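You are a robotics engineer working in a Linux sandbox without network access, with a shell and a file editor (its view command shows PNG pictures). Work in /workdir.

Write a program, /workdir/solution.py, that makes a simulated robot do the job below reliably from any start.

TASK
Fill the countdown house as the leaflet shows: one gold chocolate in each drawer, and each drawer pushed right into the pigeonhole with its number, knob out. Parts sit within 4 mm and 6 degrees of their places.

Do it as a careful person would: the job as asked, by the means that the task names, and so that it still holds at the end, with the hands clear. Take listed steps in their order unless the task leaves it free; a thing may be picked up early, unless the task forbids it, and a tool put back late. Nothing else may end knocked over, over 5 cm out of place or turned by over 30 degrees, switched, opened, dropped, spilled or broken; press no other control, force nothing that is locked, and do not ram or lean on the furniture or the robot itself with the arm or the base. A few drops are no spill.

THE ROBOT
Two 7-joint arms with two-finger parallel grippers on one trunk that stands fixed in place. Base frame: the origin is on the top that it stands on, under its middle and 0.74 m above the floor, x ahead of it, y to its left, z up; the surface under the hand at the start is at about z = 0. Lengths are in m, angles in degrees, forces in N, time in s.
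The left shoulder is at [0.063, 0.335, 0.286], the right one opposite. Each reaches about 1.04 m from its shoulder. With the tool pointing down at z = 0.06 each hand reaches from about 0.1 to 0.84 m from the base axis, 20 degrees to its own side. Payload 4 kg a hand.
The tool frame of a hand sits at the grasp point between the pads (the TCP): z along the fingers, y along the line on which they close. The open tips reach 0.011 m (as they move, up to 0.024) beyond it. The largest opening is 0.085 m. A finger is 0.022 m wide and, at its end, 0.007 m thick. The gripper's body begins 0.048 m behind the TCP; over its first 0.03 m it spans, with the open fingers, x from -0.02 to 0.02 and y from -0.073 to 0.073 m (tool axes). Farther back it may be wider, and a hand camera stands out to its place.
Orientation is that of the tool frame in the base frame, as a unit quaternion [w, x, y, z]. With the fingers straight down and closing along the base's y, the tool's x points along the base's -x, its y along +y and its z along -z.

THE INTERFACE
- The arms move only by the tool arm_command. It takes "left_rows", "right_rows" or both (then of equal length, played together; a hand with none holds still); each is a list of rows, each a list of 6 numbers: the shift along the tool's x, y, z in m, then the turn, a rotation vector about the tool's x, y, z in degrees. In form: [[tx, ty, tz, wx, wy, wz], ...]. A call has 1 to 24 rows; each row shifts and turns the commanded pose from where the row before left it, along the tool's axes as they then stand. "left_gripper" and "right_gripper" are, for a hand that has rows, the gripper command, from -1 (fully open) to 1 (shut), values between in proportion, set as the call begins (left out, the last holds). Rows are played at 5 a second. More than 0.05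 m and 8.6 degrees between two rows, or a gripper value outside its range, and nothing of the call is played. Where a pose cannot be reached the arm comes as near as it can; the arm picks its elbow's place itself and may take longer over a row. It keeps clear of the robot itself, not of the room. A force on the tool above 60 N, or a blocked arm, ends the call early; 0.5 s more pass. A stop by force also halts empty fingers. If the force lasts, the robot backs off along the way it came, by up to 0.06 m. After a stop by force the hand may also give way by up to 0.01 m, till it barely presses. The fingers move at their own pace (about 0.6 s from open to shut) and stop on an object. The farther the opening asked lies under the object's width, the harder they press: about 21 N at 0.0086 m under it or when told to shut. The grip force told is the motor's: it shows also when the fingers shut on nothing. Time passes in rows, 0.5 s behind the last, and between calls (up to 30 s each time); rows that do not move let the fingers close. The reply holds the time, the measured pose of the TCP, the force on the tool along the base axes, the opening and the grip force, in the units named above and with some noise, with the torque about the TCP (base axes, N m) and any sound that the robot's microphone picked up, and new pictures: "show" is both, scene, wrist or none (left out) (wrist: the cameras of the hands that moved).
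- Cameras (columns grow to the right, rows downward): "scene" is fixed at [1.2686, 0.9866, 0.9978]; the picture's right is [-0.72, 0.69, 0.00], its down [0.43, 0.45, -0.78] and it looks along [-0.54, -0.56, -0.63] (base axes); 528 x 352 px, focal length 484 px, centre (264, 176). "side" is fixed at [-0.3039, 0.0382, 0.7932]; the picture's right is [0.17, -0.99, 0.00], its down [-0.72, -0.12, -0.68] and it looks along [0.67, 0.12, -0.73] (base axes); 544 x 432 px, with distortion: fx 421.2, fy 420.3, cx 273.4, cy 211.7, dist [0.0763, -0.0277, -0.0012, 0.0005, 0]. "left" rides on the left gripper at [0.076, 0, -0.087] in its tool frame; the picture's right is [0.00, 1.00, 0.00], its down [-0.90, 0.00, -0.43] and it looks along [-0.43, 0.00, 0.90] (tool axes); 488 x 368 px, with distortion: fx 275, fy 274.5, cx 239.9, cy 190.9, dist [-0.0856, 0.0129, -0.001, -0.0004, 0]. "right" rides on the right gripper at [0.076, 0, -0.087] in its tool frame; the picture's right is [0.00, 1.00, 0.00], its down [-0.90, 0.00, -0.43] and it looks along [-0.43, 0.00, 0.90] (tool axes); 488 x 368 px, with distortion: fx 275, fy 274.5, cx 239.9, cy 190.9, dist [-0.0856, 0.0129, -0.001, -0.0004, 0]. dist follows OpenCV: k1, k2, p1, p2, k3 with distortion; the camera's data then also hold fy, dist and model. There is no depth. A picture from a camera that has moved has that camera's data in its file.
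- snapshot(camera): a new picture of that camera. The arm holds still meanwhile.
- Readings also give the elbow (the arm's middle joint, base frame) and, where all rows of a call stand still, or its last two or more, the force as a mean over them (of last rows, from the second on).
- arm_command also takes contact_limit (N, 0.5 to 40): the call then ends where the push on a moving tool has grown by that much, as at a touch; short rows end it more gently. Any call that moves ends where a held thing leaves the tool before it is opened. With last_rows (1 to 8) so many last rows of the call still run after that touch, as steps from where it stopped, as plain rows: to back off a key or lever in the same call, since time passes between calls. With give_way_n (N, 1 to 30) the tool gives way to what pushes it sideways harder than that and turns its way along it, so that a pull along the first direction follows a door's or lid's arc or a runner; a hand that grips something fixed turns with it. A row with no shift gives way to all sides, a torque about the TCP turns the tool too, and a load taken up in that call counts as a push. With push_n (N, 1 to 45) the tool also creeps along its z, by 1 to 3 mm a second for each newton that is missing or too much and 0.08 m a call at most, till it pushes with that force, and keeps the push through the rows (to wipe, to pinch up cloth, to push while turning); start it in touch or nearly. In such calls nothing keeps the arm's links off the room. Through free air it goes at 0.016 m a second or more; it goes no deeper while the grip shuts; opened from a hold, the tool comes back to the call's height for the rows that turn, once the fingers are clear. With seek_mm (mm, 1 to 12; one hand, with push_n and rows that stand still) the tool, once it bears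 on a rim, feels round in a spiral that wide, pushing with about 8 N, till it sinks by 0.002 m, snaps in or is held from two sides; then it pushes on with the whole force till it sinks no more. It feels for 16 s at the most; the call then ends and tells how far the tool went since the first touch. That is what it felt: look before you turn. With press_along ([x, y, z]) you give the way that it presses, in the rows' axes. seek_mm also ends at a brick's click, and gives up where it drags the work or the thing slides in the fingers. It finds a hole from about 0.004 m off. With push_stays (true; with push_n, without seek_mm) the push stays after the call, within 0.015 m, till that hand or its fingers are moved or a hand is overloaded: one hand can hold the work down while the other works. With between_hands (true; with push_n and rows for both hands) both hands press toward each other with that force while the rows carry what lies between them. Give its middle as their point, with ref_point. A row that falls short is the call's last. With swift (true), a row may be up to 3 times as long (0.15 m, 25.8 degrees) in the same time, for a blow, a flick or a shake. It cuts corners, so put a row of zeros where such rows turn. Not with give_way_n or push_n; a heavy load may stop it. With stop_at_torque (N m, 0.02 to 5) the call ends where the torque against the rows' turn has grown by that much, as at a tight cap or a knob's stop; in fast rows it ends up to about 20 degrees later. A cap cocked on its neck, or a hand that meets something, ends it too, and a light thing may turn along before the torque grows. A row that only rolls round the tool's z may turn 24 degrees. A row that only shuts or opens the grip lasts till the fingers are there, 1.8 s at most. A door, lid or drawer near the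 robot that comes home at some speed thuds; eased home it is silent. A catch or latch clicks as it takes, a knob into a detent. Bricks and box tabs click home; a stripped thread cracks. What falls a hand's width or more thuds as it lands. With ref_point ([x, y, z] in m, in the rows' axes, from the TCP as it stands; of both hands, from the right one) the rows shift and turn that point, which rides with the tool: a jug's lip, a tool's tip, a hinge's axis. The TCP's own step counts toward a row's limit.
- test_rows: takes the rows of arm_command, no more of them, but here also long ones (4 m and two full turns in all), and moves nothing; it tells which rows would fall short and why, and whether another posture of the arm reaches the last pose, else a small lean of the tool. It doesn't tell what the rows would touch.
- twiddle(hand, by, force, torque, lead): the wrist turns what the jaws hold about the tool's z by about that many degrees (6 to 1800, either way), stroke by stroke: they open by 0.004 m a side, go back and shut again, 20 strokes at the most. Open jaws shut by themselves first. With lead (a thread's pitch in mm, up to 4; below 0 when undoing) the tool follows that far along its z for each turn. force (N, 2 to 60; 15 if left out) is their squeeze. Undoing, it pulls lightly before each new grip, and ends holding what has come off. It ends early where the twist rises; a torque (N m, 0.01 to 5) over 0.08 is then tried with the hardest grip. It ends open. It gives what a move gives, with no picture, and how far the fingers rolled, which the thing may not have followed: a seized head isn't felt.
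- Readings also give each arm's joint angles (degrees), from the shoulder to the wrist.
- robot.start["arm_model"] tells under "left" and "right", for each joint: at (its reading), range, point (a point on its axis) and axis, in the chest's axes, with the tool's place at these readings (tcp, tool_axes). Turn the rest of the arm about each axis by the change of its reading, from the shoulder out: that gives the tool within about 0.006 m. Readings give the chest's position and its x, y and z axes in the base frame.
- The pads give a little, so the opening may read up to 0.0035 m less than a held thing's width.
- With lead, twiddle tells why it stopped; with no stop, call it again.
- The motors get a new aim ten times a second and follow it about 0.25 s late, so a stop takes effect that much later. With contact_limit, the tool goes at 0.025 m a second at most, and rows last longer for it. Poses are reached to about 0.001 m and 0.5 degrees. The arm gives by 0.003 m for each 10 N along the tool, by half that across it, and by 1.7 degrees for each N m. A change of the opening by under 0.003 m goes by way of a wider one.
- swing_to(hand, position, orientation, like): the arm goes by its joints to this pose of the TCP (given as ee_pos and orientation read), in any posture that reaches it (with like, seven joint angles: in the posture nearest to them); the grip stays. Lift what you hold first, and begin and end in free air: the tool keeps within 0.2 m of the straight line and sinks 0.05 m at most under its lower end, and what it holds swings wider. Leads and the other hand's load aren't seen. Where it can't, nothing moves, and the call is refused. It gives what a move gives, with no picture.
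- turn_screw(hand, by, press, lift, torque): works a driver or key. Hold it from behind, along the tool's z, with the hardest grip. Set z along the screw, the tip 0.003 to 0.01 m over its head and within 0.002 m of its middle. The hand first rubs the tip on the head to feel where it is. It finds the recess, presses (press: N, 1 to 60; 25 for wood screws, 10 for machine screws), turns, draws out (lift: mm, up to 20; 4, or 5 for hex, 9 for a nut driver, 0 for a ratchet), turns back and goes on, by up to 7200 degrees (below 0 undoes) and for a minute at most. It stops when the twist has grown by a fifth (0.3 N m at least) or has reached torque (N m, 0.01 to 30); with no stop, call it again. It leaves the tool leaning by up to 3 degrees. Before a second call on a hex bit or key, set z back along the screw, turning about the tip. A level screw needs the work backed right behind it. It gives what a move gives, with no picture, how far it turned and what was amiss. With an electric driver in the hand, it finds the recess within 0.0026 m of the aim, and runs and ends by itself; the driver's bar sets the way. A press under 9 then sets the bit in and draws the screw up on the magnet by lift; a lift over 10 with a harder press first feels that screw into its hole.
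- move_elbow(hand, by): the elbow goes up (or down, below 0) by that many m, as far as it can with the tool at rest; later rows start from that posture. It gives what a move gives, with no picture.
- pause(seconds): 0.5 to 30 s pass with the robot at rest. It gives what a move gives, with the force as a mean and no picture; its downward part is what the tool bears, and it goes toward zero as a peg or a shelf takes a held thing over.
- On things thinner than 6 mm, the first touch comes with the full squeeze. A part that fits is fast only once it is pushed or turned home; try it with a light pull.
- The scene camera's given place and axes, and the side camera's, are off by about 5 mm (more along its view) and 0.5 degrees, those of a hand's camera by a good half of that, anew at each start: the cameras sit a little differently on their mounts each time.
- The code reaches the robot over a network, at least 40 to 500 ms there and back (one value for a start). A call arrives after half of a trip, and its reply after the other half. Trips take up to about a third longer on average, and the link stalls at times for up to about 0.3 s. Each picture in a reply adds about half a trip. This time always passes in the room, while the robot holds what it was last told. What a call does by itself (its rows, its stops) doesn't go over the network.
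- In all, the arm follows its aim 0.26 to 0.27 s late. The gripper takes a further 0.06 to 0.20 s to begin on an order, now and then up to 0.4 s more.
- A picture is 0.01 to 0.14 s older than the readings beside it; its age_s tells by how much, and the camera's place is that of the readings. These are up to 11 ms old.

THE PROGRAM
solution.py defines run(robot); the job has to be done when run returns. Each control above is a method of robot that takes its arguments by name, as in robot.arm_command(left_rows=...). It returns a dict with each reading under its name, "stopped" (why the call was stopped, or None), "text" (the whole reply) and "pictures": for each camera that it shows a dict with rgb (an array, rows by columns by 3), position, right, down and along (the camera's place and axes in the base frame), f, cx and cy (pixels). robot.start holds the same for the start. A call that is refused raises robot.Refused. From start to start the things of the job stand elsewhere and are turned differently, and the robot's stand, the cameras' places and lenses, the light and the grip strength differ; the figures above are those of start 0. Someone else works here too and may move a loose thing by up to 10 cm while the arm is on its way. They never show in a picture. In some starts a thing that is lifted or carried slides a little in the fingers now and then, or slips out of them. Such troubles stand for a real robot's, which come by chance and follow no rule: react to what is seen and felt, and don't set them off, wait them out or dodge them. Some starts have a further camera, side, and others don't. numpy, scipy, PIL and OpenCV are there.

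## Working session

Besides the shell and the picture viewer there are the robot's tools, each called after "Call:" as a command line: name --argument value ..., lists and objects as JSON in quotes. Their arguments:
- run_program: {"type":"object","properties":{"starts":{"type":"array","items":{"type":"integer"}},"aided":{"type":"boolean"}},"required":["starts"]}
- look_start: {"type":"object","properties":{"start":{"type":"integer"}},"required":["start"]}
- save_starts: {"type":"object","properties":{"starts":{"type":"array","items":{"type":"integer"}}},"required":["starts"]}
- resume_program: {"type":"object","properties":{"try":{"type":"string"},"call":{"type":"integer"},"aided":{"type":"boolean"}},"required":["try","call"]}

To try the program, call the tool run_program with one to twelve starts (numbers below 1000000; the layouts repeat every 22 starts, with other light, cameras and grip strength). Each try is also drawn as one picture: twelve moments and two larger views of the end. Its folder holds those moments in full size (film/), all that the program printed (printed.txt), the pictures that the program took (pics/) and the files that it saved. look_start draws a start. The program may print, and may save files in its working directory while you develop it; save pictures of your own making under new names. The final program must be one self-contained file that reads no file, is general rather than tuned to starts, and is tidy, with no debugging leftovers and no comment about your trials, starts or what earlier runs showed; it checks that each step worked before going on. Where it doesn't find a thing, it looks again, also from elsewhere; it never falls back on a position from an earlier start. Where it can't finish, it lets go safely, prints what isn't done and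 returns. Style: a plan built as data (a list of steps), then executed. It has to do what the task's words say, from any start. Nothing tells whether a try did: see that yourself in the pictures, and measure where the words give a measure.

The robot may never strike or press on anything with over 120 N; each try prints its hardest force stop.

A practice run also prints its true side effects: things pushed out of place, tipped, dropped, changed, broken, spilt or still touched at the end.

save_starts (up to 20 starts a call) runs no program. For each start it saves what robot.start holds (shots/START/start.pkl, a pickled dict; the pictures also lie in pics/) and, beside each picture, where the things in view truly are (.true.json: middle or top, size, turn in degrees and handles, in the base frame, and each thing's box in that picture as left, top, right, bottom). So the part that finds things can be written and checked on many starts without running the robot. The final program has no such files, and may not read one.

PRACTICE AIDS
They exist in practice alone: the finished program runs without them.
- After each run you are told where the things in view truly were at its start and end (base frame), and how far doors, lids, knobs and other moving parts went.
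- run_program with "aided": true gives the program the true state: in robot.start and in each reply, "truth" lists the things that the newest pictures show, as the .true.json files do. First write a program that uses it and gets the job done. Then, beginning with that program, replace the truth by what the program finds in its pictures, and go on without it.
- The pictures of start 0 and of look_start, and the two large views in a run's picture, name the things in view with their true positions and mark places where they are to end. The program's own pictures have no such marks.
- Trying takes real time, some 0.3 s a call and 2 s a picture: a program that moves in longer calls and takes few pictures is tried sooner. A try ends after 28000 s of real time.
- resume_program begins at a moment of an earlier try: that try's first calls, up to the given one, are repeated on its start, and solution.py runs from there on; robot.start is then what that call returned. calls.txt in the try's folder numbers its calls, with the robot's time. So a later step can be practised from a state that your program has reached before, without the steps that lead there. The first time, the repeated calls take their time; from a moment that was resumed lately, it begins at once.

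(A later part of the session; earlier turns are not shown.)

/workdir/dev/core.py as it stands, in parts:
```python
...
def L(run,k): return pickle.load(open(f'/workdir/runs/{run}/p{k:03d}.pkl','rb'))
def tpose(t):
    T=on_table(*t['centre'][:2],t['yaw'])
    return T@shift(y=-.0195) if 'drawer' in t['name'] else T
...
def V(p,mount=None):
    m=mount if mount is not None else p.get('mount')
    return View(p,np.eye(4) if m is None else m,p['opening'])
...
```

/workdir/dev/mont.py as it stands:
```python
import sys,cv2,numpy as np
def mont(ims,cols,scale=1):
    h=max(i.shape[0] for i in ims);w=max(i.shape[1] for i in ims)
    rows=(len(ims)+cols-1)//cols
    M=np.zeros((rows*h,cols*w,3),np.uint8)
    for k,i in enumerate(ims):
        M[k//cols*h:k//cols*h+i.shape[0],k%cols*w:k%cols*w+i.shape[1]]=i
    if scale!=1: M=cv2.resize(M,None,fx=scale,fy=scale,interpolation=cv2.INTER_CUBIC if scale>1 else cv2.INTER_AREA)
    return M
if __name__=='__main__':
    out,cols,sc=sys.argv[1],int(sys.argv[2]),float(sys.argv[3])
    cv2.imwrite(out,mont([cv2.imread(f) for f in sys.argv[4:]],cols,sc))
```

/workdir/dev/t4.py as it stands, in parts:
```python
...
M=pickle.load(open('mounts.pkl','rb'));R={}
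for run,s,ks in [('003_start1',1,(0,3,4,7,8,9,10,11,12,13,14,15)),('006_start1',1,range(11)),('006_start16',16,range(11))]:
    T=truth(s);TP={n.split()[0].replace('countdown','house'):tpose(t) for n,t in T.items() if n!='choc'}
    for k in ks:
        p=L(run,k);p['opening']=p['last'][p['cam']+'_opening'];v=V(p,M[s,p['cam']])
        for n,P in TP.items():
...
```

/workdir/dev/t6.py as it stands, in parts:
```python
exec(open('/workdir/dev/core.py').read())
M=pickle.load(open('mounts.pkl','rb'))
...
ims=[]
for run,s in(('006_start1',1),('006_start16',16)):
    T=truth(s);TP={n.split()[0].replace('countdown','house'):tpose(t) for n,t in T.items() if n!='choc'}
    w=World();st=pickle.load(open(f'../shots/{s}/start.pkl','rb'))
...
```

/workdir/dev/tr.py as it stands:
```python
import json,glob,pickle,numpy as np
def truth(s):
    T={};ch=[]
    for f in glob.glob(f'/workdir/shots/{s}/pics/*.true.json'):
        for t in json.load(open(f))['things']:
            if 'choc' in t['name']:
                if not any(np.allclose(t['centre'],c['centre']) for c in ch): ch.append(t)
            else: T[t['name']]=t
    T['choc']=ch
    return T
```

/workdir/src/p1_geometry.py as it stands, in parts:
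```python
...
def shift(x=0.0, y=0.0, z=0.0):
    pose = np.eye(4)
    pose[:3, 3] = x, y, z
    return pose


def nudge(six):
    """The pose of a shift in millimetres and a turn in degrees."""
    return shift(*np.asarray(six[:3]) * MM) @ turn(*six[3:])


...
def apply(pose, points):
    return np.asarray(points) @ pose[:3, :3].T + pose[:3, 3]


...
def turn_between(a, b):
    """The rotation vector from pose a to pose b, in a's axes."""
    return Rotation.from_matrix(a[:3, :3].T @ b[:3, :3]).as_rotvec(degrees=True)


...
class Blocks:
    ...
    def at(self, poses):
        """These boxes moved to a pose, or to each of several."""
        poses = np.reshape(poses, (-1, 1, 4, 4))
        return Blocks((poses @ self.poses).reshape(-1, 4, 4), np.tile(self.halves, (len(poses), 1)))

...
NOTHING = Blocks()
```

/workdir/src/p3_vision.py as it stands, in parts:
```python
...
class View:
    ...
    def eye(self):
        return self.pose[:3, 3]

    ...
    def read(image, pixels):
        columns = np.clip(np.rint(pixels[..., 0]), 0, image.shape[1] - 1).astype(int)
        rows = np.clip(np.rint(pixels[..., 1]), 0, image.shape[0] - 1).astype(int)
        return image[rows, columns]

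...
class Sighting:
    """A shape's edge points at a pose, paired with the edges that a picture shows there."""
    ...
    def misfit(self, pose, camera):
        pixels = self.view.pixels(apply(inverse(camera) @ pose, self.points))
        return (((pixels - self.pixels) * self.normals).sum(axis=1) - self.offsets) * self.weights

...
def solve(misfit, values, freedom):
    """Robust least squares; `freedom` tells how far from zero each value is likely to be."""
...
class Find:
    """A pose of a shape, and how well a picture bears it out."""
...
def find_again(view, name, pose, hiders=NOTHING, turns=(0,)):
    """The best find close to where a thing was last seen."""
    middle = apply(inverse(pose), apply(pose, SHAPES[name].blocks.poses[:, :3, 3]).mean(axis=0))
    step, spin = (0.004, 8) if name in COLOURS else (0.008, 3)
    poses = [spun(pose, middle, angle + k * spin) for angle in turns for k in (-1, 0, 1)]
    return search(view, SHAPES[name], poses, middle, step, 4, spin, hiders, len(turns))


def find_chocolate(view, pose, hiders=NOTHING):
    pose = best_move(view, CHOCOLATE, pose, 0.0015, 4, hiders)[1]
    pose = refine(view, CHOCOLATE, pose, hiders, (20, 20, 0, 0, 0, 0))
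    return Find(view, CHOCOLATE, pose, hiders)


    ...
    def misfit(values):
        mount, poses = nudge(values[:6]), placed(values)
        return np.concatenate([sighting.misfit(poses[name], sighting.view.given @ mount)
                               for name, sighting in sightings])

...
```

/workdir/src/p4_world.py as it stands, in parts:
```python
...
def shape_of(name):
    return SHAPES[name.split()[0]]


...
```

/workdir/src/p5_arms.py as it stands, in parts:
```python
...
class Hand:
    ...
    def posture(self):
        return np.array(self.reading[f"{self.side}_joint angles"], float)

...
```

View /workdir/dev/a.png

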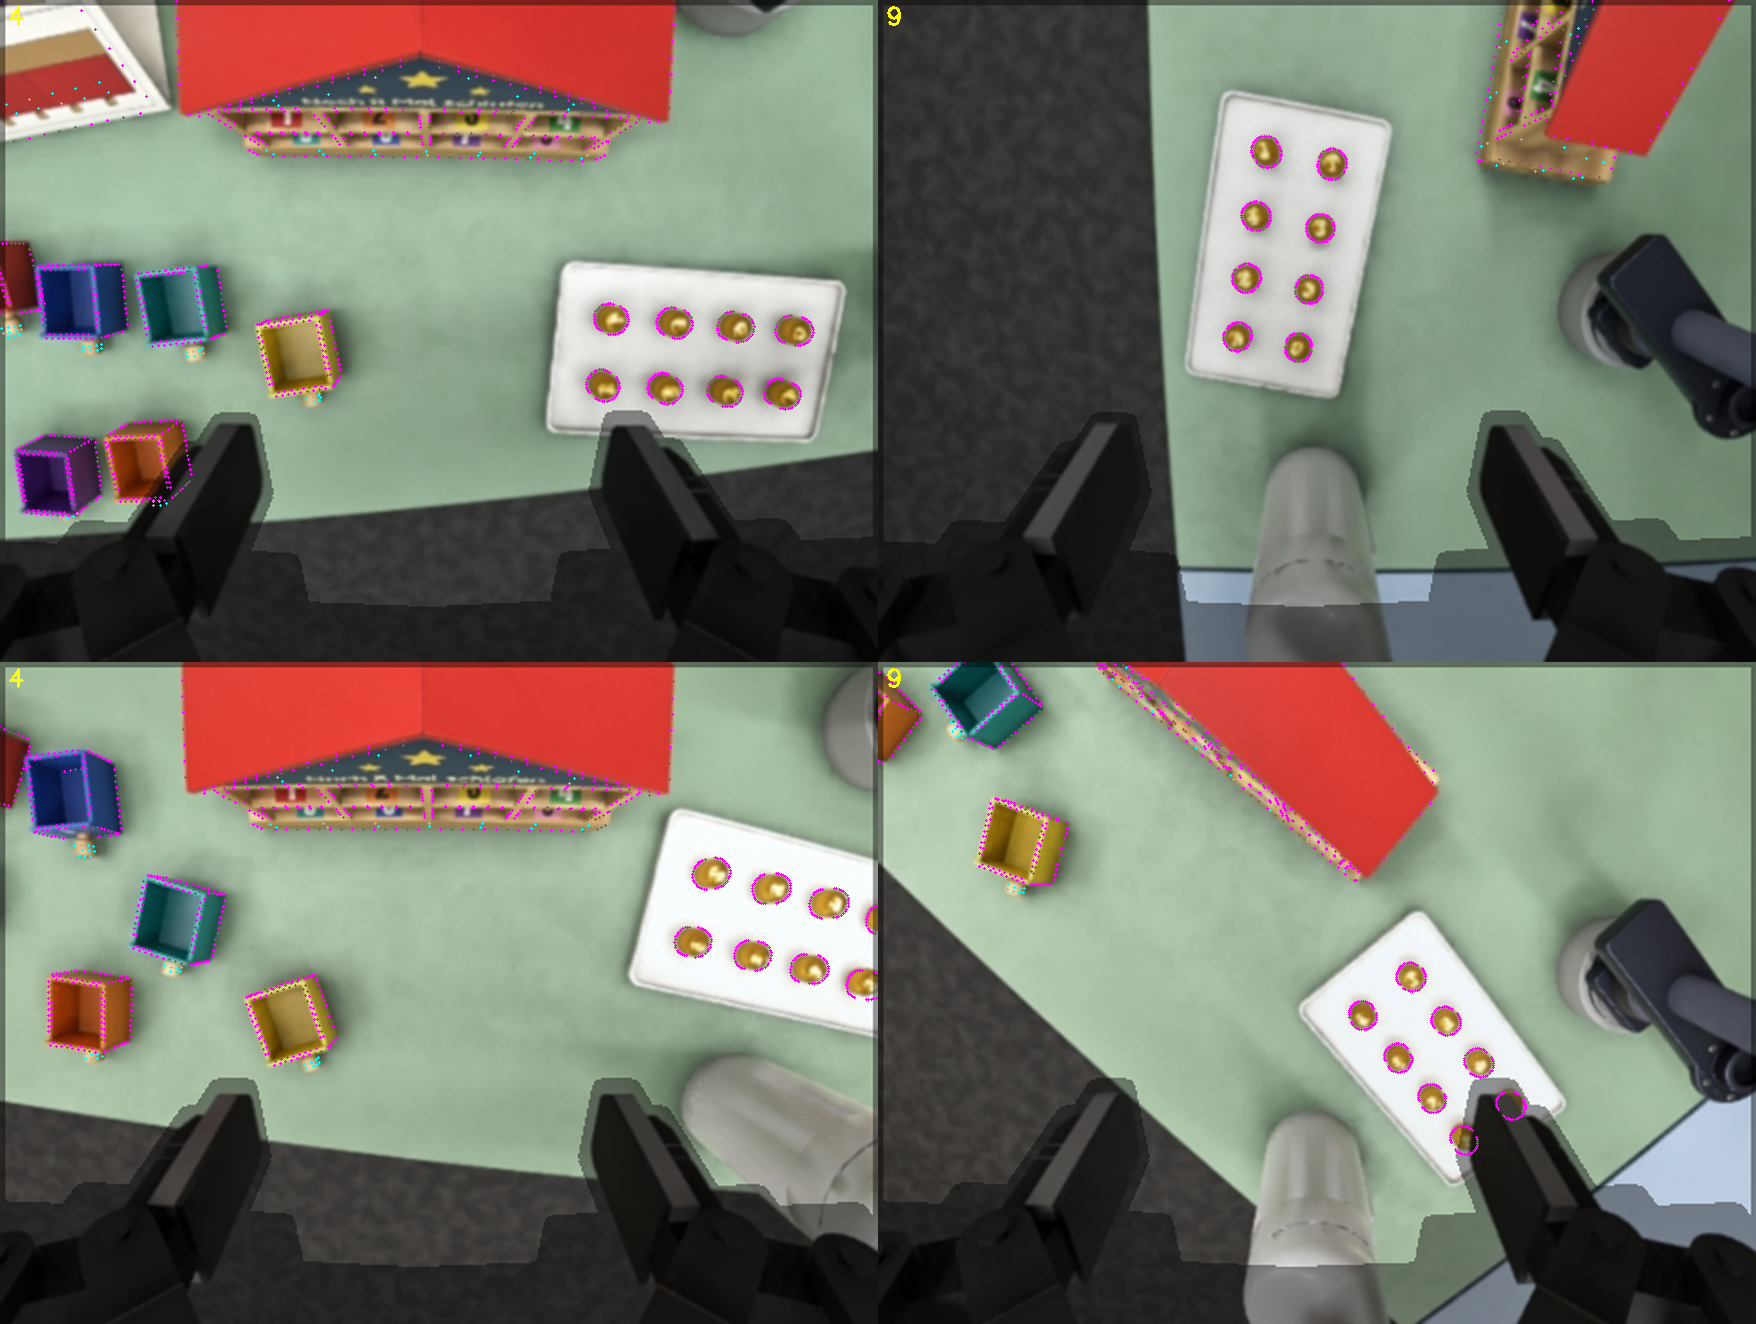

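```bash
cd /workdir/dev && cat > t7.py <<'E'
exec(open('/workdir/dev/core.py').read())
six=lambda b:np.r_[b[:3,3]*1000,turn_between(np.eye(4),b)]
for run,s,ks in(('003_start1',1,(0,3,4,9,10,11,12)),('006_start1',1,range(11)),('006_start16',16,range(11))):
    T=truth(s);TP={n.split()[0].replace('countdown','house'):tpose(t) for n,t in T.items() if n!='choc'}
    TP.update({f'chocolate {i}':shift(*c['centre'][:2],.004) for i,c in enumerate(T['choc'])})
    for k in ks:
        p=L(run,k);p['opening']=p['last'][p['cam']+'_opening'];v=V(p,np.eye(4));S=[]
        for n,P in TP.items():
            hid=sum((shape_of(m).blocks.at(Q) for m,Q in TP.items() if m!=n),NOTHING)
            if Find(v,shape_of(n),P,hid).share<.5: continue
            f=find_chocolate(v,P,hid) if 'choc' in n else find_again(v,n,P,hid)
            if f.support>.6: S.append((n,P,Sighting(v,shape_of(n),f.pose,1.5,hid),hid))
        if len(S)<3: continue
        x=np.zeros(6+6*len(S))
        for it in range(3):
            for _ in range(3): x=solve(lambda x:np.concatenate([g.misfit(P@nudge(x[6+6*i:12+6*i]),v.given@nudge(x[:6])) for i,(n,P,g,h) in enumerate(S)]),x,(9,9,9,2,2,2)+(.3,.3,0,0,0,.3)*len(S))
            v.pose=v.given@nudge(x[:6]);S=[(n,P,Sighting(v,shape_of(n),P@nudge(x[6+6*i:12+6*i]),1.5,h),h) for i,(n,P,g,h) in enumerate(S)]
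        spot=np.array([0,-.08,.38]);d=(apply(nudge(x[:6]),spot)-spot)*1000
        print(run,k,p['cam'],len(S),x[:6],'at spot',d,'base',v.given[:3,:3]@d,'q',np.round(p['last'][p['cam']+'_joint angles']),p.get('age_s'))
E
python3 t7.py
```

```text
003_start1 11 left 4 [-0.61  0.15  1.94  0.05  0.24 -0.38] at spot [ 0.48 -0.19  1.86] base [-0.9  -0.27 -1.69] q [  8.  58. -19.  64. -26.  79. 121.] 0.106
006_start1 0 right 12 [ 1.32 -0.65  2.75 -0.17  0.27 -0.05] at spot [3.06 0.46 2.98] base [-1.14  3.02 -2.84] q [ 25.  31. -34.  73.  12.  96. 162.] 0.124
006_start1 1 right 6 [ 2.4   1.98  3.19  0.14 -0.13 -0.14] at spot [1.33 1.05 2.99] base [ 2.02 -0.4  -2.75] q [ 26.   8.   5. 100. -15.  77. 112.] 0.121
006_start1 2 right 11 [ 2.55  3.92  3.57  0.14 -0.11 -0.1 ] at spot [1.65 3.01 3.38] base [-1.77 -3.52 -2.77] q [ -60.   23. -133.  120.   28.   65.  -44.] 0.104
006_start1 3 right 6 [2.78 3.05 2.77 0.06 0.26 0.08] at spot [4.62 2.63 2.68] base [-5.53 -0.48 -2.17] q [  74.   13.    7.   94.   12.   81. -122.] 0.123
006_start1 4 left 13 [-1.87 -3.35  0.92 -0.47  0.23 -0.41] at spot [-0.9  -0.22  1.57] base [ 0.61 -0.66 -1.58] q [ 37.  22.  -3.  80. -14.  81. 105.] 0.112
006_start1 5 left 6 [-1.66 -0.9   1.89 -0.14  0.32 -0.3 ] at spot [0.08 0.06 2.09] base [ 0.66 -0.69 -1.86] q [ 34.  25. -37.  78.  15.  82. 161.] 0.116
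006_start1 6 left 11 [ 1.24  0.23  1.47 -0.03 -0.12 -0.35] at spot [-0.04  0.44  1.51] base [-0.58 -0.41 -1.4 ] q [  77.   26.    3.   74.   12.   85. -114.] 0.105
006_start1 7 left 8 [ 1.47 -1.55  1.38 -0.3   0.1  -0.32] at spot [1.7  0.44 1.79] base [-1.8  -0.45 -1.69] q [-10.  11. -80. 106.  18.  58. -25.] 0.101
006_start1 8 right 7 [ 5.32  0.3   3.64 -0.37 -0.28 -0.17] at spot [3.2  2.73 4.14] base [-3.45 -3.38 -3.4 ] q [ 4. 21.  2. 74. -1. 73.  1.] 0.11
006_start1 9 left 7 [-1.84  1.94 -1.97 -0.    0.44 -0.3 ] at spot [ 0.68  1.96 -1.97] base [-1.5   0.54  2.37] q [ 43. -25.   1. 118.  -0.  75.   2.] 0.099
006_start1 10 left 7 [-2.06  0.69  2.71  0.01  0.38 -0.32] at spot [0.05 0.64 2.69] base [-1.17  0.42 -2.47] q [22. 27.  3. 64. -2. 77.  2.] 0.091
006_start16 0 right 9 [-0.62 -0.9   5.74 -0.38  0.19 -0.05] at spot [0.6  1.63 6.26] base [-1.12  4.05 -4.95] q [  62.   21.    2.   79.   -1.   80. -143.] 0.047
006_start16 1 right 4 [ 2.4   0.86  5.47 -0.25  0.   -0.03] at spot [2.38 2.49 5.81] base [ 3.17  2.8  -5.27] q [ 47.  37.  -0.  57. -10.  98. 139.] 0.031
006_start16 2 right 9 [ 1.84 -3.1   5.46 -0.58  0.14  0.  ] at spot [2.75 0.77 6.25] base [ 2.98 -1.55 -5.99] q [ 47.   7.   3. 101. -14.  64.  58.] 0.033
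006_start16 3 right 5 [ 1.05 -0.69  2.25 -0.04  0.12 -0.15] at spot [ 1.61 -0.4   2.31] base [ 0.2  -1.6  -2.34] q [ 81.  12.   3.  96.  15.  68. -76.] 0.032
006_start16 4 left 12 [ 3.77 -4.01 -2.65 -0.47 -0.27  0.  ] at spot [ 2.01 -0.9  -2.01] base [-1.85 -1.48  1.81] q [  0.  -4.   2. 113. -16.  70.  90.] 0.056
006_start16 5 left 5 [ 1.09 -4.96 -1.73 -0.32  0.18  0.01] at spot [ 2.28 -2.84 -1.3 ] base [-3.28  1.89  0.76] q [ 14.  22.  -3.  82.  -5.  90. 157.] 0.051
006_start16 6 left 12 [ 1.57 -3.45 -2.75 -0.05 -0.18  0.01] at spot [ 0.42 -3.1  -2.67] base [-0.03  3.57  2.05] q [  46.   17.    4.   88.    8.   87. -141.] 0.047
006_start16 7 left 8 [ 2.46 -1.37 -1.29  0.04 -0.33  0.03] at spot [ 0.34 -1.62 -1.35] base [ 1.87 -0.1   1.03] q [ 43. -12.  -5. 119.  12.  65. -60.] 0.032
006_start16 9 left 10 [ 2.74 -1.31 -1.23 -0.18 -0.23  0.01] at spot [ 1.24 -0.12 -0.99] base [-0.62 -1.13  0.94] q [ 42. -25.   0. 118.  -0.  75.   2.] 0.034
006_start16 10 left 8 [ 1.57 -2.44 -1.86 -0.22 -0.14 -0.02] at spot [ 0.59 -0.95 -1.55] base [ 0.97 -1.02  1.29] q [22. 27.  1. 64. -1. 76.  1.] 0.048
```

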